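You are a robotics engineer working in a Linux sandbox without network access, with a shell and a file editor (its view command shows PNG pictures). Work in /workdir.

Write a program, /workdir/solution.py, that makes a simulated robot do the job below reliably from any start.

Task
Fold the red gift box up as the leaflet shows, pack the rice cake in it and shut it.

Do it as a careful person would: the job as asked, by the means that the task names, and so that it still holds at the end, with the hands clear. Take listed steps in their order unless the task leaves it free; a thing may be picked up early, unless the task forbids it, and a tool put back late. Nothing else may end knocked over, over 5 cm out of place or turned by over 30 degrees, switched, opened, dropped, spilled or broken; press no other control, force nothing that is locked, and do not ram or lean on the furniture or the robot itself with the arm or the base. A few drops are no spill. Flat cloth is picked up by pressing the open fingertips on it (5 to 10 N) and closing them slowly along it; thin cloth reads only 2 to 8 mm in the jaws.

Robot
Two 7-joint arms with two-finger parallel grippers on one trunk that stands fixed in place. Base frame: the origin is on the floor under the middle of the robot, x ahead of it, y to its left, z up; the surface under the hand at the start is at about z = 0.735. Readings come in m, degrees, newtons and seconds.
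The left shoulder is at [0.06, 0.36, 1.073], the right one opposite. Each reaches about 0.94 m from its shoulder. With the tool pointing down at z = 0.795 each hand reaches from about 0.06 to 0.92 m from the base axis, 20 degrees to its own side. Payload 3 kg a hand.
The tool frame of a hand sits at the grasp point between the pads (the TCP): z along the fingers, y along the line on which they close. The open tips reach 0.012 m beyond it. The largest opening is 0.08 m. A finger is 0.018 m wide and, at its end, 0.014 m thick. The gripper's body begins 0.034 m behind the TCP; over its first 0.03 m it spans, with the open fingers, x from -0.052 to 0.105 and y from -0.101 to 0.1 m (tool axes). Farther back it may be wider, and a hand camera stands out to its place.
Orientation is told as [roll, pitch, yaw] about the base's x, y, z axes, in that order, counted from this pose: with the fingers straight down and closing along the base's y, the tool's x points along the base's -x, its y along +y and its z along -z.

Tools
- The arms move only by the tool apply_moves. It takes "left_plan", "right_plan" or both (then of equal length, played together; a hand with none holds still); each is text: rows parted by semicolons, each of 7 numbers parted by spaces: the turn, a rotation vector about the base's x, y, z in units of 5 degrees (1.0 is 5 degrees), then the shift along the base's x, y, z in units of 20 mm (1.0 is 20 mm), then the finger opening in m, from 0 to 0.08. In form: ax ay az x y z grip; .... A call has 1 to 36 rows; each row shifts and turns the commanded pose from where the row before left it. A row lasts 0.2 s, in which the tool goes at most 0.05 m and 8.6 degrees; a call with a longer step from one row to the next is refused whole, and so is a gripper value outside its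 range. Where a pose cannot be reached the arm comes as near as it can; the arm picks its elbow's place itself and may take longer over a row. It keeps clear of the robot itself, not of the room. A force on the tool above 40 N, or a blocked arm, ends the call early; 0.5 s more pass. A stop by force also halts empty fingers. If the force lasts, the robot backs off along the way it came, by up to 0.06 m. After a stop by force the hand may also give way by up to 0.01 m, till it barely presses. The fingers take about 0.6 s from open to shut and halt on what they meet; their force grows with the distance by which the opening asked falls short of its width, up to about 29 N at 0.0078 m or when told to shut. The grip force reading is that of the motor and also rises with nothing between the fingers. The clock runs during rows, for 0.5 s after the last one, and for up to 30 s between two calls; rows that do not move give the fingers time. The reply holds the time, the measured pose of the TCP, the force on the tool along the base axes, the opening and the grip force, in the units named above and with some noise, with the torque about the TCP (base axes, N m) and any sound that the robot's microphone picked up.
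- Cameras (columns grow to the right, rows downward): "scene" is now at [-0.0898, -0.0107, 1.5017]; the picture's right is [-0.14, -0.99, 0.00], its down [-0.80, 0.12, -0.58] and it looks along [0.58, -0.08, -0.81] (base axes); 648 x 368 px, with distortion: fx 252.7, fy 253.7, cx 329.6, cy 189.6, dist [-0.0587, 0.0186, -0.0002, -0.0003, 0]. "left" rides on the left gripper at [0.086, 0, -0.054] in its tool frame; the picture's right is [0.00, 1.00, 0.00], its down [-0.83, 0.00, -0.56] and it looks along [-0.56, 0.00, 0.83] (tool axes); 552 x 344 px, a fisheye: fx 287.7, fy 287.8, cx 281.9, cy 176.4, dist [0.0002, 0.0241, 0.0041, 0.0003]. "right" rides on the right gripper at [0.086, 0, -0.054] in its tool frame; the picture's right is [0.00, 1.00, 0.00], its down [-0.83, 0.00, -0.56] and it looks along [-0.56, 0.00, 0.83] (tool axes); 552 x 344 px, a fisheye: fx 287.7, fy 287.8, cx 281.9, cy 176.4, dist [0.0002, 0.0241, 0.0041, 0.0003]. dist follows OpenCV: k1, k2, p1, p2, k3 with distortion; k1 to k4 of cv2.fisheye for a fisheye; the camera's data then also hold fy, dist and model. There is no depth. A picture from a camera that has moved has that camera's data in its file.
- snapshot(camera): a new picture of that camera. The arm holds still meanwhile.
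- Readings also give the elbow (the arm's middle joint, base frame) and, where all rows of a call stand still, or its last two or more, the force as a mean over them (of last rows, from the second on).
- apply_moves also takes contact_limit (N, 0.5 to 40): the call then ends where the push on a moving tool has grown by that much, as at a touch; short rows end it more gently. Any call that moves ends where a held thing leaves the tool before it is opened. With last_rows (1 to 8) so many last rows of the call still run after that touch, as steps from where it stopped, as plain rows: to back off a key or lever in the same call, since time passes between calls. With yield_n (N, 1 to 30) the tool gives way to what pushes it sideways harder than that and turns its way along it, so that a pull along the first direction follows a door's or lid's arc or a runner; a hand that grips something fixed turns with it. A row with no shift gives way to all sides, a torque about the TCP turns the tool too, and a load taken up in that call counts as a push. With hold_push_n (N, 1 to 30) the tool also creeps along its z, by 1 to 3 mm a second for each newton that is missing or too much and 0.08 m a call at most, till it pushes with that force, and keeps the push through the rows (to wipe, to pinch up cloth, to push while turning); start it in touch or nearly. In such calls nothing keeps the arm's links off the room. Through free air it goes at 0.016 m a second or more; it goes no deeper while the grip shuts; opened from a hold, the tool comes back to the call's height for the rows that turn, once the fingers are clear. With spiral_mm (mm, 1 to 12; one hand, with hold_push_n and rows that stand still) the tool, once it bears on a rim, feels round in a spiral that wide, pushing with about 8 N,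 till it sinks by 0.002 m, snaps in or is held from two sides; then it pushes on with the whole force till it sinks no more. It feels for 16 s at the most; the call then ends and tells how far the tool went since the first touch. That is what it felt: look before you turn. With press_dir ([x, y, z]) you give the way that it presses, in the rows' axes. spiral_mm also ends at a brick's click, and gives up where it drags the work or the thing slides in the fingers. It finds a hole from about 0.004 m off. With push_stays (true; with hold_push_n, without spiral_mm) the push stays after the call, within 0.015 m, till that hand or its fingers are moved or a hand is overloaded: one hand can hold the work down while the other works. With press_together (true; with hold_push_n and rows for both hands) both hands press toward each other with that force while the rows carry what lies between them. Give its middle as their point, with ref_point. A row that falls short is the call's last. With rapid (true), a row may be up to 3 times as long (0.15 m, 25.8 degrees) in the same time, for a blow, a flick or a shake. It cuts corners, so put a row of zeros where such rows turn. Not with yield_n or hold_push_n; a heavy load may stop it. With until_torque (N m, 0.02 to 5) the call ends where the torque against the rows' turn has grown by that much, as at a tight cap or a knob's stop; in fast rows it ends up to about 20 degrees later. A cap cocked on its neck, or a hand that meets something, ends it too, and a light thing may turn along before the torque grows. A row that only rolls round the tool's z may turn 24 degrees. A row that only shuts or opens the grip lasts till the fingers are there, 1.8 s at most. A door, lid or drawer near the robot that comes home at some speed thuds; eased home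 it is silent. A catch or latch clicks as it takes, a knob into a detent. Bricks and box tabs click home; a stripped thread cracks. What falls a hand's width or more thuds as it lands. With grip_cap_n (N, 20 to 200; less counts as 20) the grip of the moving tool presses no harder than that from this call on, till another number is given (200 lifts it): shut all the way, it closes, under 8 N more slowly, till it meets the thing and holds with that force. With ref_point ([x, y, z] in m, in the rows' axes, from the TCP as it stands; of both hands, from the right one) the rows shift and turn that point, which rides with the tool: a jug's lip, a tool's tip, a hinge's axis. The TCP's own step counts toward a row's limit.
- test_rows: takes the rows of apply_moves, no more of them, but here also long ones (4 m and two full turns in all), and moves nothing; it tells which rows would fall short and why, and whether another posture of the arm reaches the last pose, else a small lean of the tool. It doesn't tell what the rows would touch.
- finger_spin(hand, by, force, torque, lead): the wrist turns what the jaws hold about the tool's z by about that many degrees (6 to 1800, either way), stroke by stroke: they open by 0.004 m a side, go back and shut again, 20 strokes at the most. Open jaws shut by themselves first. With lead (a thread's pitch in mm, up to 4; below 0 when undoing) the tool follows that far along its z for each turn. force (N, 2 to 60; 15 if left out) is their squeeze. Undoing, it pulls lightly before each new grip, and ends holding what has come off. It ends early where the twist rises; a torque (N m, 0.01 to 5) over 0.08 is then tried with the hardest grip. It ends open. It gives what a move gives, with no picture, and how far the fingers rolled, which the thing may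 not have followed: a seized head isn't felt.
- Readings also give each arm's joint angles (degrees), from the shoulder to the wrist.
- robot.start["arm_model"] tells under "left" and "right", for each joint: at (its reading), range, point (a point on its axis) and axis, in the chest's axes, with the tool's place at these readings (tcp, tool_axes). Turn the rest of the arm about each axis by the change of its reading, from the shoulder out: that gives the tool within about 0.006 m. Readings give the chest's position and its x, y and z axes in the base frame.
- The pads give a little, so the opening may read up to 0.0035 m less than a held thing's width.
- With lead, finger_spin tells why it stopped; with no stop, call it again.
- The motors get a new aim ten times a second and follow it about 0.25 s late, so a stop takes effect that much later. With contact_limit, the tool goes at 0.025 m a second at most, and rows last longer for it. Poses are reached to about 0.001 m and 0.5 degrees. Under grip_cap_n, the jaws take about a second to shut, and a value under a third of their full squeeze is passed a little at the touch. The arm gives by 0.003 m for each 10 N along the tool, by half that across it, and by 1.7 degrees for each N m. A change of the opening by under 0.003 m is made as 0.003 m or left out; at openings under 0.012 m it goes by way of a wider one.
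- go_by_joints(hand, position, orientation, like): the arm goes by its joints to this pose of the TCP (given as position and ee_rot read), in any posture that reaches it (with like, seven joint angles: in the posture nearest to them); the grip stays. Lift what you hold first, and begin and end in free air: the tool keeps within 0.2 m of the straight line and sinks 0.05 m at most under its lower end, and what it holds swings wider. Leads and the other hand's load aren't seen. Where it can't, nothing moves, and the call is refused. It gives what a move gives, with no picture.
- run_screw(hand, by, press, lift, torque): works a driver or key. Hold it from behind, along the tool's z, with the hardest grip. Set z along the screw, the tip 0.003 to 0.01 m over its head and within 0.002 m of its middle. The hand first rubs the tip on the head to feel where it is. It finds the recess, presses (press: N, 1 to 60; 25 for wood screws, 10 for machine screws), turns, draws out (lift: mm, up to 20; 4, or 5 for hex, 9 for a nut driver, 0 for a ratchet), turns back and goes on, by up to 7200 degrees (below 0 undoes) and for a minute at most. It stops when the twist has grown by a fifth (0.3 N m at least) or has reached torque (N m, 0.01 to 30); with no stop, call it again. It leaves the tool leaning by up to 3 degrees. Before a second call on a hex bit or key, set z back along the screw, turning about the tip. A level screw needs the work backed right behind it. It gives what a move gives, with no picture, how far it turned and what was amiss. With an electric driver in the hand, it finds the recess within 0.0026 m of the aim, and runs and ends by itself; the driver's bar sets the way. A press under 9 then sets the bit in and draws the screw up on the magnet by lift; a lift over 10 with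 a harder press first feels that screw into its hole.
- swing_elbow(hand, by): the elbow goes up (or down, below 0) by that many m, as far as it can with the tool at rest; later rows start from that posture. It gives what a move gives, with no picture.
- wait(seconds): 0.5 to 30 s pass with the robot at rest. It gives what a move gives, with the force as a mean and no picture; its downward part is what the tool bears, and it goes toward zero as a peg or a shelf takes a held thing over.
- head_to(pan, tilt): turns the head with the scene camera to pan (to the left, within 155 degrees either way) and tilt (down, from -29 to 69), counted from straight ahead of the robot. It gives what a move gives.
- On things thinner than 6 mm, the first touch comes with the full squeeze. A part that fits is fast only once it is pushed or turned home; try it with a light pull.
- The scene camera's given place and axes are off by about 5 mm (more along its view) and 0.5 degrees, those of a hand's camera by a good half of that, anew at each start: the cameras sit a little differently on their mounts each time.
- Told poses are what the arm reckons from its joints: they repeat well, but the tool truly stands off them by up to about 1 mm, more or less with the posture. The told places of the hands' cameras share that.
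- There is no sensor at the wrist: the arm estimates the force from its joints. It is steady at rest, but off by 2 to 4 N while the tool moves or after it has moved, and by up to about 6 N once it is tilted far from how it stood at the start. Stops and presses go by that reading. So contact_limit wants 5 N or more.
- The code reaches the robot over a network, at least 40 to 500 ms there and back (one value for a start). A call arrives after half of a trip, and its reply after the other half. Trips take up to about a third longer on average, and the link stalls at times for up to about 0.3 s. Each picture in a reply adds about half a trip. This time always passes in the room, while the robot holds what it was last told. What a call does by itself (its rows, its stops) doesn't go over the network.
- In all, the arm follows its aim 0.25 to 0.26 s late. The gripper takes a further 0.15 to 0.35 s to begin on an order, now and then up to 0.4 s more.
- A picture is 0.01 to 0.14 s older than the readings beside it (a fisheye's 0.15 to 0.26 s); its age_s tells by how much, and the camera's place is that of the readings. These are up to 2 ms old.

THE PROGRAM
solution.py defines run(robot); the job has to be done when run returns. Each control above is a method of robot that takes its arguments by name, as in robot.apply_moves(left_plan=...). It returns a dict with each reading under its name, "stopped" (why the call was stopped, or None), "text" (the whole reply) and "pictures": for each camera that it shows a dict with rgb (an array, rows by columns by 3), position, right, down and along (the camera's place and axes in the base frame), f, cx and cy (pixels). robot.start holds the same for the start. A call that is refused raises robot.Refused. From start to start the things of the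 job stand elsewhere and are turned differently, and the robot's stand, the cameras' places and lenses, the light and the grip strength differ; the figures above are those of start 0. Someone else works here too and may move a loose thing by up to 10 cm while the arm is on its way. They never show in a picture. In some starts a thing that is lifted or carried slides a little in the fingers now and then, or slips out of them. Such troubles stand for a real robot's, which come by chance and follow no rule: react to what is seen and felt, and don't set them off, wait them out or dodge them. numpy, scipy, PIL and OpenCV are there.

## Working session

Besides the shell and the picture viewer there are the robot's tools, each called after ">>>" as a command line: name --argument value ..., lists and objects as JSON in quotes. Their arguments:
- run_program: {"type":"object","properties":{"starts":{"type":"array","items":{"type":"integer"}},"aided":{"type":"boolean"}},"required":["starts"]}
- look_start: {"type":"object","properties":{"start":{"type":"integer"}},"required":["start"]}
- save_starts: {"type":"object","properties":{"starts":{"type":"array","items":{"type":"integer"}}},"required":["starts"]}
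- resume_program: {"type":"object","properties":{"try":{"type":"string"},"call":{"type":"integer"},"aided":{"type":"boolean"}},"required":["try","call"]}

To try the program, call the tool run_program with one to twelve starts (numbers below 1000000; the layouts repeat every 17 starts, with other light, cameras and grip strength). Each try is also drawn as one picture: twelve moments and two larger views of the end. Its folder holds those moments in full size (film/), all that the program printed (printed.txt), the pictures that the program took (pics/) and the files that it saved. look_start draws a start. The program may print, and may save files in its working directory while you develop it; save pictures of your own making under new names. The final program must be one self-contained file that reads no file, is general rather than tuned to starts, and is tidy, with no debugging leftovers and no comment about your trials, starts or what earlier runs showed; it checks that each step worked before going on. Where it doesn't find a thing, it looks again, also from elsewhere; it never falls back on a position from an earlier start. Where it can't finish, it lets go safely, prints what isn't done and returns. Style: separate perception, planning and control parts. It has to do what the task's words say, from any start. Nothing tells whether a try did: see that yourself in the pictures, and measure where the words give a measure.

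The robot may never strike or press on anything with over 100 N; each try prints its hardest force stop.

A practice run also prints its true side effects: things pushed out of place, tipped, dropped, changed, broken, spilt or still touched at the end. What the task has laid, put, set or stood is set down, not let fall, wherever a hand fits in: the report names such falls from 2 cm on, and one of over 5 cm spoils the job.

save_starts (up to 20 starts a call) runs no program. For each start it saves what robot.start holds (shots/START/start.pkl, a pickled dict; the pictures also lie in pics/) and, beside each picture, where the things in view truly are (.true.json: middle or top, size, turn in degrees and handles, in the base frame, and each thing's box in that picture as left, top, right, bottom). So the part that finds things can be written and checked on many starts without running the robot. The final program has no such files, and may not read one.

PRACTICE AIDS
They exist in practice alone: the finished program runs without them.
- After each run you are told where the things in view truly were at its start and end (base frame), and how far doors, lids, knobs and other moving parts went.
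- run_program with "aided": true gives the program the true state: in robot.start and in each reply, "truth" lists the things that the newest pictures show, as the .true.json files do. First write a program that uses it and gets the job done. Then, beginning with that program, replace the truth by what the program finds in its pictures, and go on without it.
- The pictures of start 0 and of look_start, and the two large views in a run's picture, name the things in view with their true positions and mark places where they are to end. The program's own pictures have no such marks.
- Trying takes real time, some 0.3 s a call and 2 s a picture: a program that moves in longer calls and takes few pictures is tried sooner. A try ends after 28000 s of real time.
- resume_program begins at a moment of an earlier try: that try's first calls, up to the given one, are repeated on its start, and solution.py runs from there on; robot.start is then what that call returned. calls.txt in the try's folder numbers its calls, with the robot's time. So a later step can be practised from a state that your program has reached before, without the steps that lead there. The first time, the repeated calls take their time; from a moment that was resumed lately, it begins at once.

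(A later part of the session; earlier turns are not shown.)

```bash
cd /workdir && cat dev/model.py dev/off.py dev/go.py dev/real.py dev/build.py
```

```text
"""Rough offline model (own measurements) of the blank and two floating hands, with the robot's call interface."""
import numpy as np, mujoco, pickle, json, cv2, copy
from scipy.spatial.transform import Rotation as Rot
from scipy.spatial import ConvexHull
import sys; sys.path.insert(0,'/workdir/dev')
from kin import Arm
R0=np.diag([-1.,1,-1])
def V(a): return ' '.join('%.6f'%v for v in np.ravel(a))
def prism(poly,z0,z1): return [(x,y,z) for x,y in poly for z in (z0,z1)]
def rectp(u0,u1,v0,v1): return [(u0,v0),(u1,v0),(u1,v1),(u0,v1)]
def panels():
    P={'floor':(None,None,None,rectp(-46.5,46.5,-98.3,98.3),0)}
    P['F']=('floor',(-46.5,0),(0,1),rectp(-105,-46.5,-95,95),190)
    P['B']=('floor',(46.5,0),(0,-1),rectp(46.5,105.3,-95,95),190)
    P['Lid']=('B',(105.3,0),(0,-1),rectp(105.3,195.1,-87,87),174)
    t=[(195.1,82),(225,82),(234,80),(241,75),(245.5,67),(247,59)]
    P['T']=('Lid',(195.1,0),(0,-1),t+[(u,-v) for u,v in t],164)
    for n,s in (('l',1),('r',-1)):
        ear=[(49.5,95),(49.5,132),(52.5,135),(86.5,135),(102.8,111),(102.8,95)]
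        P[n+'fe']=('F',(-76,95*s),(s,0),[(-u,v*s) for u,v in ear],55)
        P[n+'be']=('B',(76,95*s),(s,0),[(u,v*s) for u,v in ear],55)
        P[n+'w']=('Lid',(150,87*s),(s,0),[(u,v*s) for u,v in [(108,87),(110,99),(116,110),(125,120),(136,128),(148,134),(170,134),(187,87)]],79)
        P[n+'o']=('floor',(0,98.3*s),(s,0),[(u,v*s) for u,v in [(-46,98.3),(46,98.3),(47.3,157.4),(-47.3,157.4)]],93)
        P[n+'t']=(n+'o',(0,157.4*s),(s,0),rectp(-45.5,45.5,157.4*s,164.2*s),86)
        P[n+'i']=(n+'t',(0,164.2*s),(s,0),[(u,v*s) for u,v in [(-43,164.2),(43,164.2),(40.5,221.5),(-40.5,221.5)]],86)
    return P
LONG={'F':'front wall','B':'back wall','Lid':'lid','T':'tuck flap'}
for n,w in (('l','left'),('r','right')):
    LONG.update({n+'fe':w+' front ear',n+'be':w+' back ear',n+'w':w+' lid wing',n+'o':w+' outer wall',n+'t':w+' wall top',n+'i':w+' inner wall'})
def cyl(r,z0,z1,n=12): return [(r*np.cos(a),r*np.sin(a),z) for a in np.arange(n)*2*np.pi/n for z in (z0,z1)]
def boxv(x,y,z): return [(a,b,c) for a in x for b in y for c in z]
HAND={'body':boxv((-17,17),(-97,97),(-34,))+boxv((-20,20),(-101,101),(-39,))+boxv((-21,21),(-97,97),(-95,))+cyl(32,-93,-107),
      'black':boxv((-52,-28),(-17,17),(-48,-88)),
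      'cam':[(96+a*0.83-c*0.56*0,b,-60+c) for a,b,c in boxv((-12,12),(-11,11),(-13,15))],
      'stalk':boxv((25,),(-4.5,4.5),(-86,-95))+boxv((88,),(-4.5,4.5),(-60,-69)),
      'l7':cyl(44,-107,-250)}
def finger(s):
    tip=[(x,y*s,z) for x,z in [(-9,-6),(9,-6),(-9,8.5),(9,8.5),(-8,11),(8,11),(-5.5,12.2),(5.5,12.2)] for y in (1.2,14 if z<9 else 13)]
    sh=boxv((-9,9),(7*s,14*s),(-3.5,))+boxv((-10.5,10.5),(11*s,24.5*s),(-21,))+boxv((-10.5,10.5),(11*s,25.5*s),(-34,))
    return {'tip':tip,'shank':sh,'pad':boxv((-8.5,8.5),(0,6*s),(-6,11.6))}
class Refused(Exception): pass
class Model:
    Refused=Refused
    def __init__(s,start=0,mu=0.45,my=1.5,seed=0,noise=0.0,arms=True,imp="0.95 0.99",heavy=3,ref=0.005,muf=float(__import__('os').environ.get('MUF',1.0))):
        s.rng=np.random.default_rng(seed); s.noise=noise; s.use_arms=arms
        D=pickle.load(open('/workdir/shots/%d/start.pkl'%start,'rb')); th={}
        for c in ('scene','left','right'):
            for t in json.load(open('/workdir/shots/%d/pics/000_%s.true.json'%(start,c)))['things']: th[t['name']]=t
        b=th['red gift box']; s.O=np.array([*b['centre'][:2],0.744]); s.yaw=b['yaw']+90; ck=th['rice cake']
        s.P=P=panels(); s.mesh={}
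        def mesh(n,v): s.mesh[n]=np.array(v,float)/1000; return n
        def body(n):
            par,piv,ax,poly,w=P[n]; o=np.array(piv if piv else (0,0),float); po=np.array(P[par][1] if par and P[par][1] else (0,0),float)
            mesh(n,prism(np.array(poly)-o,-1.4,1.4))
            if par: x='<body gravcomp="GC" name="%s" pos="%s 0"><joint name="%s" axis="%s 0" range="-140 140" armature="2e-6" damping="%g" frictionloss="%g"/>'%(n,V((o-po)/1000),n,V(ax),w*2e-5,w*my*1e-3*0.06)
            else: x='<body gravcomp="GC" name="floor" pos="%s" euler="0 0 %g"><freejoint/>'%(V(s.O+[0,0,0.0014]),s.yaw)
            x+='<geom name="%s" type="mesh" mesh="%s" density="DENS" contype="1" conaffinity="7" friction="MUC 0.003 0.0001"/>'%(n,n)
            return x+''.join(body(k) for k in P if P[k][0]==n)+'</body>'
        X=body('floor'); act=''; eq=''
        for h in ('left','right'):
            c=h[0].upper()
            X+='<body name="%s" gravcomp="1"><inertial pos="0 0 0" mass="2" diaginertia=".02 .02 .02"/>'%h
            for i,a in enumerate(np.eye(3)):
                X+='<joint name="%s%d" type="slide" axis="%s" damping="130"/>'%(c,i,V(a)); act+='<position joint="%s%d" kp="3000"/>'%(c,i)
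            for i,a in enumerate(np.eye(3)[::-1]):
                X+='<joint name="%s%d" axis="%s" damping="1.6"/>'%(c,i+3,V(a)); act+='<position joint="%s%d" kp="34"/>'%(c,i+3)
            X+='<body name="%stool" quat="0 0 1 0" gravcomp="1">'%c
            for k,v in HAND.items(): X+='<geom name="%s" type="mesh" mesh="%s" mass="0.001" contype="2" conaffinity="4"/>'%(c+k,mesh(c+k,v))
            for sg,nm in ((1,'+'),(-1,'-')):
                X+='<body name="%sf%s" gravcomp="1"><joint name="%sf%s" type="slide" axis="0 %d 0" range="0 0.04" damping="40" armature="0.2"/>'%(c,nm,c,nm,sg)
                for k,v in finger(sg).items(): X+='<geom name="%s" type="mesh" mesh="%s" mass="0.01" contype="2" conaffinity="4" condim="4" friction="%g 0.003 0.0001"/>'%(c+k+nm,mesh(c+k+nm,v),muf)
                X+='</body>'
            X+='</body></body>'; act+='<position joint="%sf+" kp="15000" forcerange="-64 64"/>'%c; eq+='<joint joint1="%sf+" joint2="%sf-" solref="0.004 1" solimp="0.99 0.999 0.001"/>'%(c,c)
        st={'board':boxv((-125,495),(-275,275),(-9,0)),'table':boxv((-165,560),(-700,600),(-40,-9)),'leaf':boxv((267,271),(-210,210),(0,))+boxv((458,462),(-210,210),(265,))}
        X+='<body name="env" pos="%s" euler="0 0 %g">'%(V(s.O),s.yaw)+''.join('<geom name="%s" type="mesh" mesh="%s" contype="5" conaffinity="0" priority="1"/>'%(k,mesh(k,v)) for k,v in st.items())+'</body>'
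        cake=[(x,23*k*np.cos(a),20.5*k*np.sin(a)) for x,k in ((-71,.55),(-62,1),(62,1),(71,.55)) for a in (np.arange(12)+.5)*np.pi/6]
        X+='<body name="cake" pos="%s" euler="0 0 %g"><freejoint/><geom name="cake" type="mesh" mesh="%s" mass="0.28" contype="1" conaffinity="1"/><geom name="core" type="mesh" mesh="%s" mass="0.001" contype="4" conaffinity="0"/></body>'%(V(np.array(ck['centre'])+[0,0,.002]),ck['yaw'],mesh('cake',cake),mesh('core',boxv((-70,70),(-18.5,18.5),(-9,9))+boxv((-70,70),(-8,8),(-19,19))))
        xml='<mujoco><option timestep="0.002" integrator="implicitfast" cone="elliptic" impratio="10"/><default><geom friction="%g 0.003 0.0001" solref="0.004 1" solimp="%s 0.001"/><joint solreflimit="0.004 1" solreffriction="0.004 1" solimpfriction="0.99 0.999 0.001"/></default><asset>%s</asset><worldbody>%s</worldbody><equality>%s</equality><actuator>%s</actuator></mujoco>'%(mu,imp,''.join('<mesh name="%s" vertex="%s"/>'%(k,V(v)) for k,v in s.mesh.items()),X,eq,act)
        xml=xml.replace('MUC',__import__('os').environ.get('MUC','0.6')).replace('GC',str(1-1/heavy)).replace('DENS',str(165*heavy)).replace('0.0001" solref="0.004 1"','0.0001" solref="%g 1"'%ref)
        import re
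        for k,v in s.mesh.items():
            if k in('floor','F','B','Lid','lo','ro','lt','rt','board','table') or 'pad' in k:
                xml=xml.replace('type="mesh" mesh="%s"'%k,'type="box" pos="%s" size="%s"'%(V((v.max(0)+v.min(0))/2),V(np.ptp(v,axis=0)/2)))
        s.m=m=mujoco.MjModel.from_xml_string(xml); s.d=d=mujoco.MjData(m)
        s.names=[k for k in P if k!='floor']; s.jid=np.array([m.joint(k).id for k in s.names]); s.qa=m.jnt_qposadr[s.jid]
        s.My=np.array([P[k][4] for k in s.names])*my*1e-3; s.mx=np.zeros(len(s.names)); s.mn=s.mx.copy(); s.creep=s.mx.copy(); s.latched=set()
        s.cmd={}; s.gap={}; s.arm={}; s.q={}; s.off={}; s.aim={}
        for i,h in enumerate(('left','right')):
            s.cmd[h]=(np.array(D[h+'_position']),Rot.from_euler('xyz',D[h+'_ee_rot'],degrees=True).as_matrix()); s.gap[h]=0.08; s.off[h]=np.zeros(3)
            c=s.coords(h,*s.cmd[h],np.zeros(6)); a=m.jnt_qposadr[m.joint(h[0].upper()+'0').id]; d.qpos[a:a+6]=c; d.qpos[a+6:a+8]=0.04
            d.ctrl[7*i:7*i+7]=[*c,0.04]; s.arm[h]=Arm(h); s.q[h]=np.radians(D[h+'_joint angles'])
        s.gn=[m.geom(i).name for i in range(m.ngeom)]; s.log={}; s.frames=[]; s.heard=[]; s.notes=[]
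        s.tris={k:(v,ConvexHull(v).simplices) for k,v in s.mesh.items()}
        s.advance(0.5); s.start=s.reply(None); s.start['arm_model']=D['arm_model']; s.start['chest position']=D['chest position']; s.start['chest axes']=D['chest axes']
    def coords(s,h,p,R,prev):
        e=Rot.from_matrix(R).as_euler('ZYX'); e[0]+=np.round((prev[3]-e[0])/2/np.pi)*2*np.pi
        return np.r_[p+s.off[h],e]
    def creases(s,dt):
        th=np.degrees(s.d.qpos[s.qa]); s.mx=np.maximum(s.mx,np.abs(th)); r=s.creep
        r=np.where(th>11,np.maximum(r,np.minimum(0.55*(th-11),71)),r); r=np.where(th<-11,np.minimum(r,0.55*(th+11)),r)
        r=np.where(r>0,np.minimum(r,th+21),np.maximum(r,np.minimum(th-21,0))); s.creep=r; rest=r.copy()
        d0=np.maximum(11,0.5*(0.45*s.mx+6)); dl=np.abs(th-r)+1e-3
        k=s.My*np.tanh(dl/d0)/np.radians(dl)
        for n in 'lr':
            ix=[s.names.index(n+c) for c in 'oti']
            if n not in s.latched and abs(th[ix[0]]-90)<10 and th[ix[1]]+th[ix[2]]>177: s.latched.add(n); s.heard.append('click')
            if n in s.latched: rest[ix]=90; k[ix]=3
        for w in 'FB':
            j=s.m.joint(w); s.m.dof_frictionloss[j.dofadr[0]]=(0.017+0.02*len(s.latched)); a=th[s.names.index(w)]
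            if s.latched and a>70: rest[s.names.index(w)]=87; k[s.names.index(w)]=1.5*len(s.latched)
            lock=any(th[s.names.index(n+'o')]>85 and th[s.names.index(n+'t')]>70 for n in 'lr')
            s.m.jnt_range[j.id,0]=np.radians(78 if lock and a>75.5 else -140)
        s.m.qpos_spring[s.qa]=np.radians(rest); s.m.jnt_stiffness[s.jid]=k
    def force(s,h):
        i=0 if h=='left' else 7; a=s.m.jnt_qposadr[s.m.joint(h[0].upper()+'0').id]; v=s.m.jnt_dofadr[s.m.joint(h[0].upper()+'0').id]
        return s.d.qfrc_constraint[v:v+3].copy()
    def advance(s,t,path=None,limit=None):
        d=s.d; f6=np.zeros(6); n=int(round(t/0.02)); f0={h:s.force(h) for h in s.cmd}
        for j in range(n):
            if path:
                for i,h in enumerate(('left','right')):
                    if h in path:
                        a,b,g=path[h]; d.ctrl[7*i:7*i+6]=a+(b-a)*(j+1)/n; s.gap[h]=g
            for i,h in enumerate(('left','right')):
                g=s.gap[h]/2 if s.gap[h]>0 else -0.005; d.ctrl[7*i+6]+=np.clip(g-d.ctrl[7*i+6],-0.0013,0.0013)
            s.creases(0.02); mujoco.mj_step(s.m,d,10)
            tot={}
            for k in range(d.ncon):
                a,b=sorted((s.gn[d.contact.geom1[k]].replace('pad','tip'),s.gn[d.contact.geom2[k]].replace('pad','tip')))
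                if 'board' in (a,b) and (a in s.P or b in s.P or 'cake' in (a,b)) or (a,b)==('cake','table'): continue
                mujoco.mj_contactForce(s.m,d,k,f6); tot[a+'/'+b]=tot.get(a+'/'+b,0)+f6[0]
            for k,v in tot.items(): s.log[k]=max(s.log.get(k,0),v)
            for h in s.cmd:
                f=s.force(h)
                if path and np.linalg.norm(f)>40 and np.linalg.norm(f0[h])<=40: return 'force on the tool passed its limit (%s hand)'%h
                if path and limit and h in path and np.linalg.norm(f-f0[h])>limit: return 'contact (%s hand)'%h
    def pose(s,h):
        b=s.d.body(h); return b.xpos-s.off[h],b.xmat.reshape(3,3).copy()
    def capsules(s,h):
        p,R,P,A=s.arm[h].fk(s.q[h]); w=P[4]; top=p-R[:,2]*0.207
        return [(P[0],P[2],.07),(P[2],P[3],.07),(P[3],P[3]+(w-P[3])*.45,.065),(P[3]+(w-P[3])*.45+A[5]*.05,w+A[5]*.07,.045),(w-A[5]*.0,w+A[5]*.08,.052),(w,top,.052),(top-R[:,2]*.01,p-R[:,2]*.14,.046)]
    def track(s):
        for h in s.cmd:
            if not s.use_arms: continue
            a=s.arm[h]; p,R=s.cmd[h]; q=s.q[h]
            q,e=a.ik(p,R@R0,q,30); s.q[h]=q
            if e>1e-3: s.log['!reach'+h[0]]=max(s.log.get('!reach'+h[0],0),e*1000)
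            mg=np.degrees(np.minimum(q-a.rng[:,0],a.rng[:,1]-q))
            if mg.min()<3: s.log['!q%d%s'%(mg.argmin()+1,h[0])]=1
        G=[[s.m.geom(c+k).id for k in ['body','black','cam','l7','shank+','shank-']] for c in 'LR']
        if np.linalg.norm(s.cmd['left'][0]-s.cmd['right'][0])<0.45:
            dist,i,j=min((mujoco.mj_geomDistance(s.m,s.d,i,j,0.03,None),i,j) for i in G[0] for j in G[1])
            if dist<0.012 and dist!=0: k='!'+s.gn[i]+'/'+s.gn[j]; s.log[k]=min(s.log.get(k,99),dist*1000)
        if s.use_arms:
            t=np.linspace(0,1,7)[:,None]; S=[]
            for h in s.cmd:
                C=s.capsules(h); S.append((np.vstack([a+(b-a)*t for a,b,r in C]),np.repeat([r for a,b,r in C],7)))
            dist=(np.linalg.norm(S[0][0][:,None]-S[1][0][None],axis=2)-S[0][1][:,None]-S[1][1][None]).min()
            if dist<0.015: s.log['!arms']=min(s.log.get('!arms',99),dist*1000)
            B=Rot.from_euler('z',s.yaw,degrees=True).as_matrix()
            for h,(pts,r) in zip('lr',S):
                L=(pts-s.O)@B; e=np.clip((L[:,0]-.267)*.585+L[:,2]*.811,0,.327)
                dd=np.sqrt((L[:,0]-.267-e*.585)**2+(L[:,2]-e*.811)**2+np.clip(np.abs(L[:,1])-.21,0,None)**2)-r
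                if dd.min()<0.012: s.log['!leaf'+h]=min(s.log.get('!leaf'+h,99),dd.min()*1000)
    def apply_moves(s,left_plan=None,right_plan=None,contact_limit=None,**kw):
        s.log={}; s.heard=[]; rows={h:[np.array(r.split(),float) for r in p.split(';')] for h,p in (('left',left_plan),('right',right_plan)) if p}
        n=len(next(iter(rows.values()))); assert n<=36 and all(len(r)==n for r in rows.values()); stop=None; k3=3 if kw.get('rapid') else 1
        for h in rows:
            for r in rows[h]:
                if np.linalg.norm(r[:3])*5>8.6*k3 or np.linalg.norm(r[3:6])*20>50*k3 or not 0<=r[6]<=0.08: raise Refused('step too long %s'%r)
        for k in range(n):
            path={}; T=0.2
            for h in rows:
                r=rows[h][k]; i=0 if h=='left' else 7; p,R=s.cmd[h]
                s.cmd[h]=(p+r[3:6]*.02,Rot.from_rotvec(r[:3]*5,degrees=True).as_matrix()@R)
                if s.noise: w=min(1,np.linalg.norm(r[3:6])*20/60); s.off[h]=s.off[h]*np.sqrt(1-w)+np.sqrt(w)*s.rng.normal(0,s.noise/1000,3)
                path[h]=(s.d.ctrl[i:i+6].copy(),s.coords(h,*s.cmd[h],s.d.ctrl[i:i+6]),r[6])
                if contact_limit: T=max(T,np.linalg.norm(r[3:6])*.02/.025)
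            if all(np.abs(rows[h][k][:6]).max()<1e-6 for h in rows): T=max([T]+[abs(rows[h][k][6]-s.gap[h])/.13+.1 for h in rows])
            stop=s.advance(T,path,contact_limit)
            if stop:
                stop='stopped in row %d: %s'%(k+1,stop)
                for h in rows:
                    i=0 if h=='left' else 7; s.cmd[h]=s.pose(h); s.d.ctrl[i:i+6]=s.coords(h,*s.cmd[h],s.d.ctrl[i:i+6])
                break
            s.track()
            if s.film: s.frames.append(s.shapes())
        s.advance(0.3); s.d.time+=0.5
        return s.reply(stop)
    film=False
    def go_by_joints(s,hand,position,orientation,like):
        s.log={}; a=s.arm[hand]; q0=s.q[hand]; i=0 if hand=='left' else 7
        q1,e=a.ik(np.array(position),Rot.from_euler('xyz',orientation,degrees=True).as_matrix()@R0,np.radians(like))
        if e>1e-3: raise Refused('no posture')
        for w in np.linspace(0,1,13)[1:]:
            q=q0+w*(q1-q0); p,R,_,_=a.fk(q); s.cmd[hand]=(p,R@R0); s.q[hand]=q
            s.advance(0.2,{hand:(s.d.ctrl[i:i+6].copy(),s.coords(hand,*s.cmd[hand],s.d.ctrl[i:i+6]),s.gap[hand])}); s.track()
        s.advance(0.3); s.d.time+=0.6; s.log['HOP'+hand[0]]=1
        return s.reply(None)
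    def swing_elbow(s,hand,by):
        s.log={}; a=s.arm[hand]; q=s.q[hand]; p,R=s.cmd[hand]; z0=a.fk(q)[2][3,2]
        for _ in range(300):
            pp,RR,P,A=a.fk(q); J=np.vstack([np.cross(A,pp-P).T,A.T]); n=np.linalg.svd(J)[2][-1]; dz=(np.cross(A[:3],P[3]-P[:3])[:,2]*n[:3]).sum(); need=z0+by-P[3,2]
            if abs(need)<1e-3: break
            q=a.ik(p,R@R0,q+n*np.clip(need/dz,-.03,.03))[0]
        s.q[hand]=q; s.track(); s.advance(0.1); s.d.time+=1.4; s.log['HS'+hand[0]]=1
        return s.reply(None)
    def wait(s,seconds): s.log={}; s.advance(seconds); return s.reply(None)
    def snapshot(s,camera): s.log={}; s.d.time+=0.1; r=s.reply(None); r['pictures']={camera:{'rgb':np.zeros((4,4,3),np.uint8)}}; return r
    def head_to(s,**k): s.d.time+=1; return s.reply(None)
    def reply(s,stop):
        r={'stopped':stop,'time_s':s.d.time,'pictures':{}}
        for i,h in enumerate(('left','right')):
            p,R=s.pose(h); a=s.m.jnt_qposadr[s.m.joint(h[0].upper()+'f+').id]
            r.update({h+'_position':p.tolist(),h+'_ee_rot':Rot.from_matrix(R).as_euler('xyz',degrees=True).tolist(),h+'_force':s.force(h).tolist(),h+'_finger_gap':float(s.d.qpos[a:a+2].sum()),h+'_grip_force':abs(s.d.actuator_force[7*i+6])/2,h+'_joint angles':np.degrees(s.q[h]).tolist()})
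        T=[]
        for b,n,o in (('floor','red gift box',-90),('cake','rice cake',0)):
            M=s.d.body(b).xmat.reshape(3,3); T.append({'name':n,'centre':s.d.body(b).xpos.tolist(),'yaw':np.degrees(np.arctan2(M[1,0],M[0,0]))+o,'tilt':round(np.degrees(np.arccos(min(1,M[2,2]))))})
        r['truth']=T+[{'name':'red gift box '+LONG[k],'now':np.degrees(s.d.qpos[a])} for k,a in zip(s.names,s.qa)]
        r['text']='model: '+' '.join('%s=%.0f'%kv for kv in sorted(s.log.items()) if kv[1]>0.3 or kv[0][0]=='!')+(' heard: a click' if s.heard else '')
        return r
    def shapes(s):
        out=[]
        for k,(v,tr) in s.tris.items():
            b=s.d.body(s.m.geom(k).bodyid[0]); out.append((k,v@b.xmat.reshape(3,3).T+b.xpos,tr))
        return out
    def view(s,shapes,az,el,c=(0,0,.06),W=420,H=330,scale=800):
        a,e=np.radians([az+s.yaw,el]); f=np.array([np.cos(a)*np.cos(e),np.sin(a)*np.cos(e),-np.sin(e)]); r=np.array([np.sin(a),-np.cos(a),0]); dn=np.cross(f,r)
        C=s.d.body('floor').xpos+Rot.from_euler('z',s.yaw,degrees=True).apply(c); im=np.full((H,W,3),235,np.uint8); zb=np.full((H,W),9.,np.float32); idb=np.zeros((H,W),np.int16)
        for gi,(k,v,tr) in enumerate(shapes):
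            col=(60,60,220) if k in s.P else (60,170,60) if k=='cake' else (140,190,220) if k=='board' else (90,110,150) if k=='table' else (240,240,240) if k=='leaf' else (70,70,70) if k[1:4] in('pad','tip','bla','cam','sta') else (240,200,170) if k[0]=='L' else (170,230,240)
            if k[1:] in('fe','be','w','i') or k=='T': col=(110,120,250)
            q=(v-C)@np.array([r,dn,f]).T; px=q[:,:2]*scale+[W/2,H/2]
            for t in tr:
                n=np.cross(q[t[1]]-q[t[0]],q[t[2]]-q[t[0]]); n/=np.linalg.norm(n)+1e-15
                if n@(q[t[0]]-q.mean(0))<0: n=-n
                if n[2]>-0.01: continue
                x0,y0=np.clip(np.floor(px[t].min(0)).astype(int),0,[W,H]); x1,y1=np.clip(np.ceil(px[t].max(0)).astype(int)+1,0,[W,H])
                if x1<=x0 or y1<=y0: continue
                mk=np.zeros((y1-y0,x1-x0),np.uint8); cv2.fillConvexPoly(mk,np.round((px[t]-[x0,y0])*16).astype(np.int32),1,shift=4)
                z=q[t[0],2]-(n[0]*(np.arange(x0,x1)[None]-px[t[0],0])+n[1]*(np.arange(y0,y1)[:,None]-px[t[0],1]))/scale/n[2]; z=np.clip(z,q[t,2].min(),q[t,2].max())
                mk=(mk>0)&(z<zb[y0:y1,x0:x1]); zb[y0:y1,x0:x1][mk]=z[mk]; idb[y0:y1,x0:x1][mk]=gi+1
                im[y0:y1,x0:x1][mk]=np.array(col)*(0.55+0.45*abs(n@[.3,.6,.74]))
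        im[1:,1:][(idb[1:,1:]!=idb[:-1,1:])|(idb[1:,1:]!=idb[1:,:-1])]=30
        return im
    def state(s): return copy.deepcopy({k:getattr(s,k) for k in('d','mx','mn','creep','latched','cmd','gap','q','off')})
    def restore(s,st):
        for k,v in copy.deepcopy(st).items(): setattr(s,k,v)
import sys,time,pickle,os; sys.path.insert(0,'/workdir/dev')
from model import Model,LONG
import numpy as np
np.set_printoptions(precision=0,suppress=True,linewidth=200)
for f in sorted(os.listdir('/workdir/src')):
    if f.endswith('.py'): exec(compile(open('/workdir/src/'+f).read(),f,'exec'))
SH={'red gift box '+v:k for k,v in LONG.items()}
def truth_frame(reply):
    b=[t for t in reply['truth'] if t['name']=='red gift box'][0]
    return Frame((b['centre'][0]*1000,b['centre'][1]*1000,744),b['yaw']+90)
def angles(reply): return {SH[t['name']]:t['now'] for t in reply['truth'] if t['name'] in SH}
class T:
    def __init__(s,start,verbose=True,**kw):
        s.r=Model(start,**kw); s.a=Arms(s.r); s.f0=s.f=truth_frame(s.a.reply); s.pics=[]; s.verbose=verbose; s.start=start; s.flags={}; s.tot={}; s.errs=''
        def wrap(am):
            def w(**k):
                r=am(**k)
                for k,v in s.r.log.items(): s.acc[k]=(min if k[0]=='!' and 'reach' not in k else max)(s.acc.get(k,v),v)
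                return r
            return w
        s.r.apply_moves=wrap(s.r.apply_moves); s.r.go_by_joints=wrap(s.r.go_by_joints); s.r.swing_elbow=wrap(s.r.swing_elbow); s.acc={}
    def now(s,f): return s.a.aimed(f)
    def angles(s): return angles(s.a.reply)
    def cake(s): return [t for t in s.a.reply['truth'] if t['name']=='rice cake'][0]
    def loc(s): s.f=truth_frame(s.a.reply)
    def do(s,plan,*args,side=1,film=None,views=((90,8),(35,35)),each=False,**kw):
        f=s.f.mirrored(side); beats=plan(s.now(f),*args) if 'now' in plan.__code__.co_varnames[:1] else plan(*args)
        cuts=list(range(len(beats)+1)) if each is True else [0,*(each or []),len(beats)]
        for i,j in zip(cuts,cuts[1:]):
            bs=beats[i:j]
            was=s.acc; A0=angles(s.a.reply); s.acc={}; s.r.film=bool(film); s.r.frames=[]; err=''
            try: s.a.play(f,bs,**{**kw,'later':beats[j:]+list(kw.get('later',[]))})
            except Trouble as e: err=' TROUBLE '+str(e)
            g=truth_frame(s.a.reply); A=angles(s.a.reply); s.errs+=' STOP'*bool(err); s.tot={k:max(s.tot.get(k,0),s.acc.get(k,0)) for k in {*s.tot,*s.acc}}
            s.flags[plan.__name__+str(side)]=' '.join('%s=%.0f'%kv for kv in sorted(s.acc.items()) if kv[0][0] in '!H')+err
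            if s.verbose: print('%s%s t=%.0f d%s y%.1f t%d | %s | %s%s'%(plan.__name__,'.%d'%i if each else '',s.a.reply['time_s'],s.f.from_base(g.origin)[:2],g.yaw-s.f.yaw,s.a.reply['truth'][0]['tilt'],' '.join('%s=%.0f'%kv for kv in A.items() if abs(kv[1]-A0[kv[0]])>1.5),' '.join('%s=%.0f'%kv for kv in sorted(s.acc.items()) if kv[0][0] in '!H' or kv[1]>0.5 and (re.search('[LR](tip|sha|bod|bla|cam|sta|l7)|cake',kv[0]) or kv[1]>6) and not(kv[0] in was and abs(was[kv[0]]-kv[1])<5 and kv[1]>1)),err))
            if film and s.r.frames:
                F=s.r.frames
                for k in (np.linspace(0,len(F)-1,film+1)[1:] if isinstance(film,int) else [min(k,len(F)-1) for k in film]):
                    im=np.vstack([s.r.view(F[int(k)],*v,W=330,H=260,scale=750) for v in views]); cv2.putText(im,'%s %d'%(plan.__name__[:12],k),(2,12),0,0.45,(0,0,0)); s.pics.append(im)
    def sheet(s,n=5,name='a'):
        P=s.pics+[s.pics[0]*0]*(-len(s.pics)%n); cv2.imwrite('/workdir/dev/%s.png'%name,np.vstack([np.hstack(P[i:i+n]) for i in range(0,len(P),n)])); s.pics=[]
    def save(s,n): pickle.dump((s.r.state(),s.a.aim,s.a.reply,s.f.origin,s.f.yaw),open('/tmp/st_%s_%d.pkl'%(n,s.start),'wb'))
    def load(s,n):
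        st,s.a.aim,s.a.reply,o,y=pickle.load(open('/tmp/st_%s_%d.pkl'%(n,s.start),'rb')); s.r.restore(st); s.f=Frame(o,y)
    def snap(s,*c): pass
    def mu(s,m):
        for i,n in enumerate(s.r.gn):
            if n[1:4] in('tip','pad','sha'): s.r.m.geom_friction[i,0]=m
    def sweep(s,state,fn,keys,errs=((0,0),(3,0),(-3,0),(0,3),(0,-3)),mus=(0.6,1.5),watch=''):
        out=[]
        for m in mus:
            line=[]
            for e in errs:
                s.load(state); s.mu(m); f0=s.f; s.f=s.f.moved(*e); v=s.verbose; s.verbose=False; s.tot={}; s.errs=''; fn(); s.verbose=v
                g=truth_frame(s.a.reply); A=angles(s.a.reply)
                big=max([(v,k) for k,v in s.tot.items() if k[0]!='!' and re.search(watch,k)] or [(0,'')])
                line.append('%s d%s t%d %s=%.0f%s'%(','.join('%.0f'%A[k] for k in keys.split()),f0.from_base(g.origin)[:2],s.a.reply['truth'][0]['tilt'],big[1],big[0],s.errs))
            print('  mu',m,' | '.join(line))
import re
exec(open('/workdir/dev/off.py').read())
exec(open(sys.argv[1]).read())
for s in sys.argv[2:]:
    t=T(int(s),verbose=len(sys.argv)==3); script(t)
    if not t.verbose: print(s,' '.join('%s=%.0f'%kv for kv in angles(t.a.reply).items()),{k:v for k,v in t.flags.items() if v})

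# ---- development driver ----
import json
def print(*a): open('out.txt','a').write(' '.join(map(str,a))+'\n')
np.set_printoptions(precision=0,suppress=True,linewidth=200)
LONG={'F':'front wall','B':'back wall','Lid':'lid','T':'tuck flap'}
for n,w in (('l','left'),('r','right')):
    LONG.update({n+'fe':w+' front ear',n+'be':w+' back ear',n+'w':w+' lid wing',n+'o':w+' outer wall',n+'t':w+' wall top',n+'i':w+' inner wall'})
SH={'red gift box '+v:k for k,v in LONG.items()}
class Spy:
    def __init__(s,robot):
        s.robot=robot; s.start=robot.start; s.Refused=robot.Refused; s.n=RESUME['n'] if RESUME else 0; s.things={}; s.notes=[]; s.see(robot.start); s.last=robot.start
    def see(s,r):
        for t in r.get('truth',[]): s.things[t['name']]=t
    def __getattr__(s,name):
        def call(**k):
            r=getattr(s.robot,name)(**k); s.n+=1; s.see(r); s.last=r; s.notes+=['HOP']*(name in('go_by_joints','swing_elbow'))
            for l in r['text'].split('\n'):
                key=l.split(':')[0]
                if not(key.startswith(('left_','right_','chest','head','time_s','stopped','stops so')) or 'allow a turn' in key): s.notes.append(l[:230])
            open('log.jsonl','a').write(json.dumps({'n':s.n,'call':name,**{k:v for k,v in r.items() if k not in('pictures','arm_model')}},default=lambda a:a.tolist())+'\n')
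            return r
        return call
    def frame(s):
        b=s.things['red gift box']; return Frame((b['centre'][0]*1000,b['centre'][1]*1000,744),b['yaw']+90)
    was={}
    def remember(s,A): s.was={k:(v if abs(v-s.was.get(k,0))>1.5 else s.was.get(k,0)) for k,v in A.items()}; return ''
    def line(s,f):
        g=s.frame(); A={SH[k]:t['now'] for k,t in s.things.items() if k in SH}
        return 'd%s y%.0f t%d | %s'%(f.from_base(g.origin)[:2],g.yaw-f.yaw,s.things['red gift box']['tilt'],' '.join('%s=%.0f'%(k,A[k]) for k in LONG if abs(A.get(k,0)-s.was.get(k,0))>1.5 or k in 'FB' and A.get(k,0)>5))+s.remember(A)
class T:
    def __init__(s,robot):
        s.r=Spy(robot); s.a=Arms(s.r)
        if RESUME:
            s.f=Frame(*RESUME['f']); s.f0=Frame(*RESUME['f0']); s.a.aim={h:Pose(np.array(p),np.array(R),g) for h,(p,R,g) in RESUME['aim'].items()}
        else: s.f0=s.f=s.r.frame()
    def now(s,f): return s.a.aimed(f)
    def angles(s): return {SH[k]:t['now'] for k,t in s.r.things.items() if k in SH}
    def cake(s): return s.r.things['rice cake']
    def loc(s): s.f=s.r.frame(); s.keep()
    def keep(s):
        open('state.jsonl','a').write(json.dumps({'n':s.r.n,'f':[s.f.origin,s.f.yaw],'f0':[s.f0.origin,s.f0.yaw],'aim':s.a.aim},default=lambda a:a.tolist())+'\n')
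    def save(s,n): pass
    def sheet(s,*a): pass
    def snap(s,*cams):
        for c in cams or ('scene','left','right'): s.r.snapshot(camera=c)
        s.keep()
    def do(s,plan,*args,side=1,film=None,views=None,each=False,**kw):
        f=s.f.mirrored(side); beats=plan(s.now(f),*args) if 'now' in plan.__code__.co_varnames[:1] else plan(*args)
        cuts=list(range(len(beats)+1)) if each is True else [0,*(each or []),len(beats)]
        for i,j in zip(cuts,cuts[1:]):
            err=''; s.r.notes=[]
            try: s.a.play(f,beats[i:j],**{**kw,'later':beats[j:]+list(kw.get('later',[]))})
            except Trouble as e: err=' TROUBLE '+str(e)[:200]
            R=s.a.reply
            print('%d %s.%d t=%.0f %s | %s %s%s'%(s.r.n,plan.__name__,j-1,R['time_s'],s.r.line(s.f),' '.join('%s%s g%.0f'%(h[0],np.array(R[h+'_force'])@s.f.axes,R[h+'_finger_gap']*1000) for h in HANDS),' '.join(s.r.notes),err)); s.keep()
            if err and 'held thing' not in err: s.snap(); raise SystemExit
def run(robot):
    try: script(T(robot))
    except SystemExit: pass
"""build.py exp.py [run call]: solution.py = src + driver + experiment"""
import sys,os,json
s=''.join(open('/workdir/src/'+f).read() for f in sorted(os.listdir('/workdir/src')) if f.endswith('.py'))
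if len(sys.argv)>1:
    R=None
    if len(sys.argv)>2: R=[r for r in map(json.loads,open(sys.argv[2]+'/state.jsonl')) if r['n']==int(sys.argv[3])][-1]
    s+='\nRESUME=%r\n'%R+open('/workdir/dev/real.py').read()+open(sys.argv[1]).read()
compile(s,'s','exec'); open('/workdir/solution.py','w').write(s)
```

```bash
cd /workdir && cat dev/reach.py dev/kin.py dev/rect.py dev/mont.py; ls runs | tail -30; ls runs/035_start3 runs/035_start3/pics | head -120
```

```text
"""reach.py record | map [names]: best ease per step over a grid of workplaces"""
exec(open('/workdir/dev/off.py').read())
def best(arm,track):
    q=arm.elbow_out(track[0]); P=np.vstack([arm.swung(track[0],q,s) for s in SWIVELS])
    P[:,6]=(P[:,6]-arm.limits[0,6])%(2*np.pi)+arm.limits[0,6]
    e=arm.ease(P,track); return e.max(),SWIVELS[e.argmax()]
D=pickle.load(open('/workdir/shots/8/start.pkl','rb')); ARM={h:Arm(D,h) for h in HANDS}
def track_of(way): 
    way=refined(way); m=rows_along(way,30); return [way[0]]+sample(way,m,max(1,int(np.ceil(m[-1]))))
def show(name,hand,way,xs=(400,450,500),ys=(-250,-170,-100,-30),yaw=0):
    tr=track_of(way); out=[]
    for x in xs:
        out.append(' '.join('%4.1f/%d'%(max(e,-9),s/10) for e,s in (best(ARM[hand],[Frame((x,y,744),yaw).pose_to_base(p) for p in tr]) for y in ys)))
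    print('%-18s %s '%(name,hand[0]),' | '.join(out))
if __name__=='__main__' and sys.argv[1:2]==['record']:
    exec(open('/workdir/dev/r11.py').read()); t=T(8,verbose=False); REC=[]; do=t.do
    def rec(plan,*args,side=1,**k):
        f=t.f.mirrored(side); beats=plan(t.now(f),*args) if 'now' in plan.__code__.co_varnames[:1] else plan(*args)
        for h in HANDS:
            ways=[b.ways[h] for b in beats if h in b.ways]
            if not ways: continue
            way=sum(ways,[]); way=way[len(ways[0])-1:] if beats[0].free and h in beats[0].ways else [t.now(f)[h]]+way
            if len(way)>1: REC.append((plan.__name__,f.hand(h),[t.f.pose_from_base(f.pose_to_base(p)) for p in way]))
        do(plan,*args,side=side,**k)
    t.do=rec; script(t); pickle.dump(REC,open('/tmp/rec.pkl','wb'))
if __name__=='__main__' and sys.argv[1:2]==['map']:
    for n,h,w in pickle.load(open('/tmp/rec.pkl','rb')):
        if (len(sys.argv)<3 or n in sys.argv[2:]) and n not in('seat_side','latch_side','clamp_side','set_gap','retake_lid','park'): show(n,h,w)
import numpy as np, pickle
from scipy.spatial.transform import Rotation as Rot
D=pickle.load(open('/workdir/shots/1/start.pkl','rb'))
CH=np.array(D['chest position'])
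class Arm:
    def __init__(s,h):
        m=D['arm_model'][h]; s.h=h
        s.at=np.radians(m['at']); s.rng=np.radians(m['range']); s.pt=np.array(m['point'])+CH
        s.ax=np.array(m['axis']); s.ax/=np.linalg.norm(s.ax,axis=1)[:,None]
        s.tcp=np.array(m['tcp'])+CH; s.Rt=np.array(m['tool_axes']).T
    def fk(s,q):
        R=np.eye(3);t=np.zeros(3);P=[];A=[]
        for i in range(7):
            P.append(R@s.pt[i]+t);A.append(R@s.ax[i])
            a=s.ax[i];d=q[i]-s.at[i];K=np.array([[0,-a[2],a[1]],[a[2],0,-a[0]],[-a[1],a[0],0]])
            Ri=np.eye(3)+np.sin(d)*K+(1-np.cos(d))*K@K
            t=R@(s.pt[i]-Ri@s.pt[i])+t;R=R@Ri
        return R@s.tcp+t,R@s.Rt,np.array(P),np.array(A)
    def ik(s,p,R,q,it=60):
        q=q.copy()
        for _ in range(it):
            pp,RR,P,A=s.fk(q)
            e=np.r_[p-pp,0.3*Rot.from_matrix(R@RR.T).as_rotvec()]
            if np.linalg.norm(e)<1e-5: break
            J=np.vstack([np.cross(A,pp-P).T,0.3*A.T])
            dq=J.T@np.linalg.solve(J@J.T+1e-5*np.eye(6),e)
            q=np.clip(q+dq*min(1,0.2/np.abs(dq).max()),s.rng[:,0],s.rng[:,1])
        return q,np.linalg.norm(e)
if __name__=='__main__':
    np.set_printoptions(precision=0,suppress=True,linewidth=200)
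    R0=np.diag([-1.,1,-1]);a=Arm('right')
    ry=lambda d:Rot.from_euler('y',d,degrees=True).as_matrix()
    rz=lambda d:Rot.from_euler('z',d,degrees=True).as_matrix()
    for p in [(0.33,-0.11,0.76),(0.27,-0.25,0.76),(0.42,-0.2,0.76)]:
        q,_=a.ik(np.array(p),rz(90)@R0,a.at)
        print(p)
        for t in range(0,61,15):
            q,e=a.ik(np.array(p),ry(-t)@rz(90)@R0,q);print('  ',t,np.degrees(q),round(e,4))
import json,cv2,numpy as np,sys
def project(c,P):
    d=P-np.array(c['position']); x=d@np.array(c['right']); y=d@np.array(c['down']); z=d@np.array(c['along'])
    k=c['dist']
    if c.get('model')=='fisheye':
        r=np.hypot(x,y); th=np.arctan2(r,z); t2=th*th
        s=th*(1+t2*(k[0]+t2*(k[1]+t2*(k[2]+t2*k[3]))))/np.maximum(r,1e-9)
        a,b=x*s,y*s
    else:
        x,y=x/z,y/z; r2=x*x+y*y; s=1+r2*(k[0]+r2*(k[1]+r2*k[4]))
        a=x*s+2*k[2]*x*y+k[3]*(r2+2*x*x); b=y*s+k[2]*(r2+2*y*y)+2*k[3]*x*y
    return np.stack([c['f']*a+c['cx'],c['fy']*b+c['cy']],-1)
def rect(f,O,yaw,ur,vr,k,z=0.7468,grid=10):
    c=json.load(open(f+'.json')); im=cv2.imread(f+'.png')
    u=np.arange(ur[1],ur[0],-1/k); v=np.arange(vr[1],vr[0],-1/k)
    U,V=np.meshgrid(u,v,indexing='ij'); a=np.radians(yaw)
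    P=np.stack([O[0]+(U*np.cos(a)-V*np.sin(a))/1000,O[1]+(U*np.sin(a)+V*np.cos(a))/1000,U*0+z],-1)
    m=project(c,P).astype(np.float32); o=cv2.remap(im,m[...,0],m[...,1],cv2.INTER_CUBIC)
    o=np.clip(o*1.4,0,255).astype(np.uint8)
    for g in range(int(np.ceil(ur[0]/grid))*grid,ur[1],grid):
        for h in range(int(np.ceil(vr[0]/grid))*grid,vr[1],grid):
            cv2.circle(o,(int((vr[1]-h)*k),int((ur[1]-g)*k)),1,(255,255,0),-1)
        if g%(2*grid)==0: cv2.putText(o,str(g),(0,int((ur[1]-g)*k)+4),0,0.4,(255,255,255))
    for h in range(int(np.ceil(vr[0]/grid))*grid,vr[1],grid):
        if h%(2*grid)==0: cv2.putText(o,str(h),(int((vr[1]-h)*k)-14,12),0,0.4,(255,255,255))
    return o
if __name__=='__main__':
    a=rect('runs/003_start1/pics/018_right',(0.425,-0.085),-1,(-115,115),(-235,-70),4.5)
    b=rect('runs/003_start1/pics/020_right',(0.425,-0.085),-1,(30,260),(-150,10),4.5)
    cv2.imwrite('dev/a.png',np.hstack([a,b]))
import sys,cv2,numpy as np,glob
# usage: mont.py out cols scale rot files...
out,cols,sc,rot=sys.argv[1],int(sys.argv[2]),float(sys.argv[3]),int(sys.argv[4])
ims=[]
for f in sys.argv[5:]:
    im=cv2.imread(f)
    if rot and 'scene' not in f: im=im[::-1,::-1].copy()
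    im=cv2.resize(im,None,fx=sc,fy=sc,interpolation=cv2.INTER_CUBIC)
    cv2.putText(im,f.split('/')[-1][:-4],(4,14),0,0.5,(0,255,255),1)
    ims.append(im)
H=max(i.shape[0] for i in ims);W=max(i.shape[1] for i in ims)
ims=[cv2.copyMakeBorder(i,0,H-i.shape[0],0,W-i.shape[1],0) for i in ims]
while len(ims)%cols: ims.append(ims[0]*0)
cv2.imwrite(out,np.vstack([np.hstack(ims[i:i+cols]) for i in range(0,len(ims),cols)]))
026_start1
027_start0
027_start2
027_start7
028_start1
028_start16
028_start2
028_start6
029_start16
030_start0
030_start1
030_start16
030_start2
030_start6
031_start0
032_start12
032_start16
032_start5
032_start8
033_start16
034_start12
034_start16
034_start5
034_start8
035_start1
035_start10
035_start16
035_start3
035_start5
035_start8
runs/035_start3:
calls.txt
film
film.png
log.jsonl
out.txt
pics
printed.txt
solution.py
state.jsonl

runs/035_start3/pics:
000_left.json
000_left.png
000_right.json
000_right.png
000_scene.json
000_scene.png
005_scene.json
005_scene.png
006_left.json
006_left.png
007_right.json
007_right.png
009_scene.json
009_scene.png
010_left.json
010_left.png
011_right.json
011_right.png
016_left.json
016_left.png
017_right.json
017_right.png
023_left.json
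023_left.png
024_right.json
024_right.png
033_right.json
033_right.png
037_left.json
037_left.png
038_right.json
038_right.png
046_right.json
046_right.png
050_left.json
050_left.png
051_right.json
051_right.png
061_left.json
061_left.png
062_right.json
062_right.png
069_scene.json
069_scene.png
070_left.json
070_left.png
071_right.json
071_right.png
075_left.json
075_left.png
076_right.json
076_right.png
078_right.json
078_right.png
081_left.json
081_left.png
082_right.json
082_right.png
098_right.json
098_right.png
102_left.json
102_left.png
103_right.json
103_right.png
105_left.json
105_left.png
106_right.json
106_right.png
122_scene.json
122_scene.png
123_left.json
123_left.png
124_right.json
124_right.png
132_right.json
132_right.png
133_left.json
133_left.png
136_left.json
136_left.png
141_right.json
141_right.png
142_left.json
142_left.png
148_right.json
148_right.png
149_left.json
149_left.png
154_right.json
154_right.png
155_left.json
155_left.png
161_right.json
161_right.png
162_left.json
162_left.png
167_right.json
167_right.png
168_left.json
168_left.png
171_left.json
171_left.png
172_right.json
172_right.png
178_left.json
178_left.png
183_scene.json
183_scene.png
```

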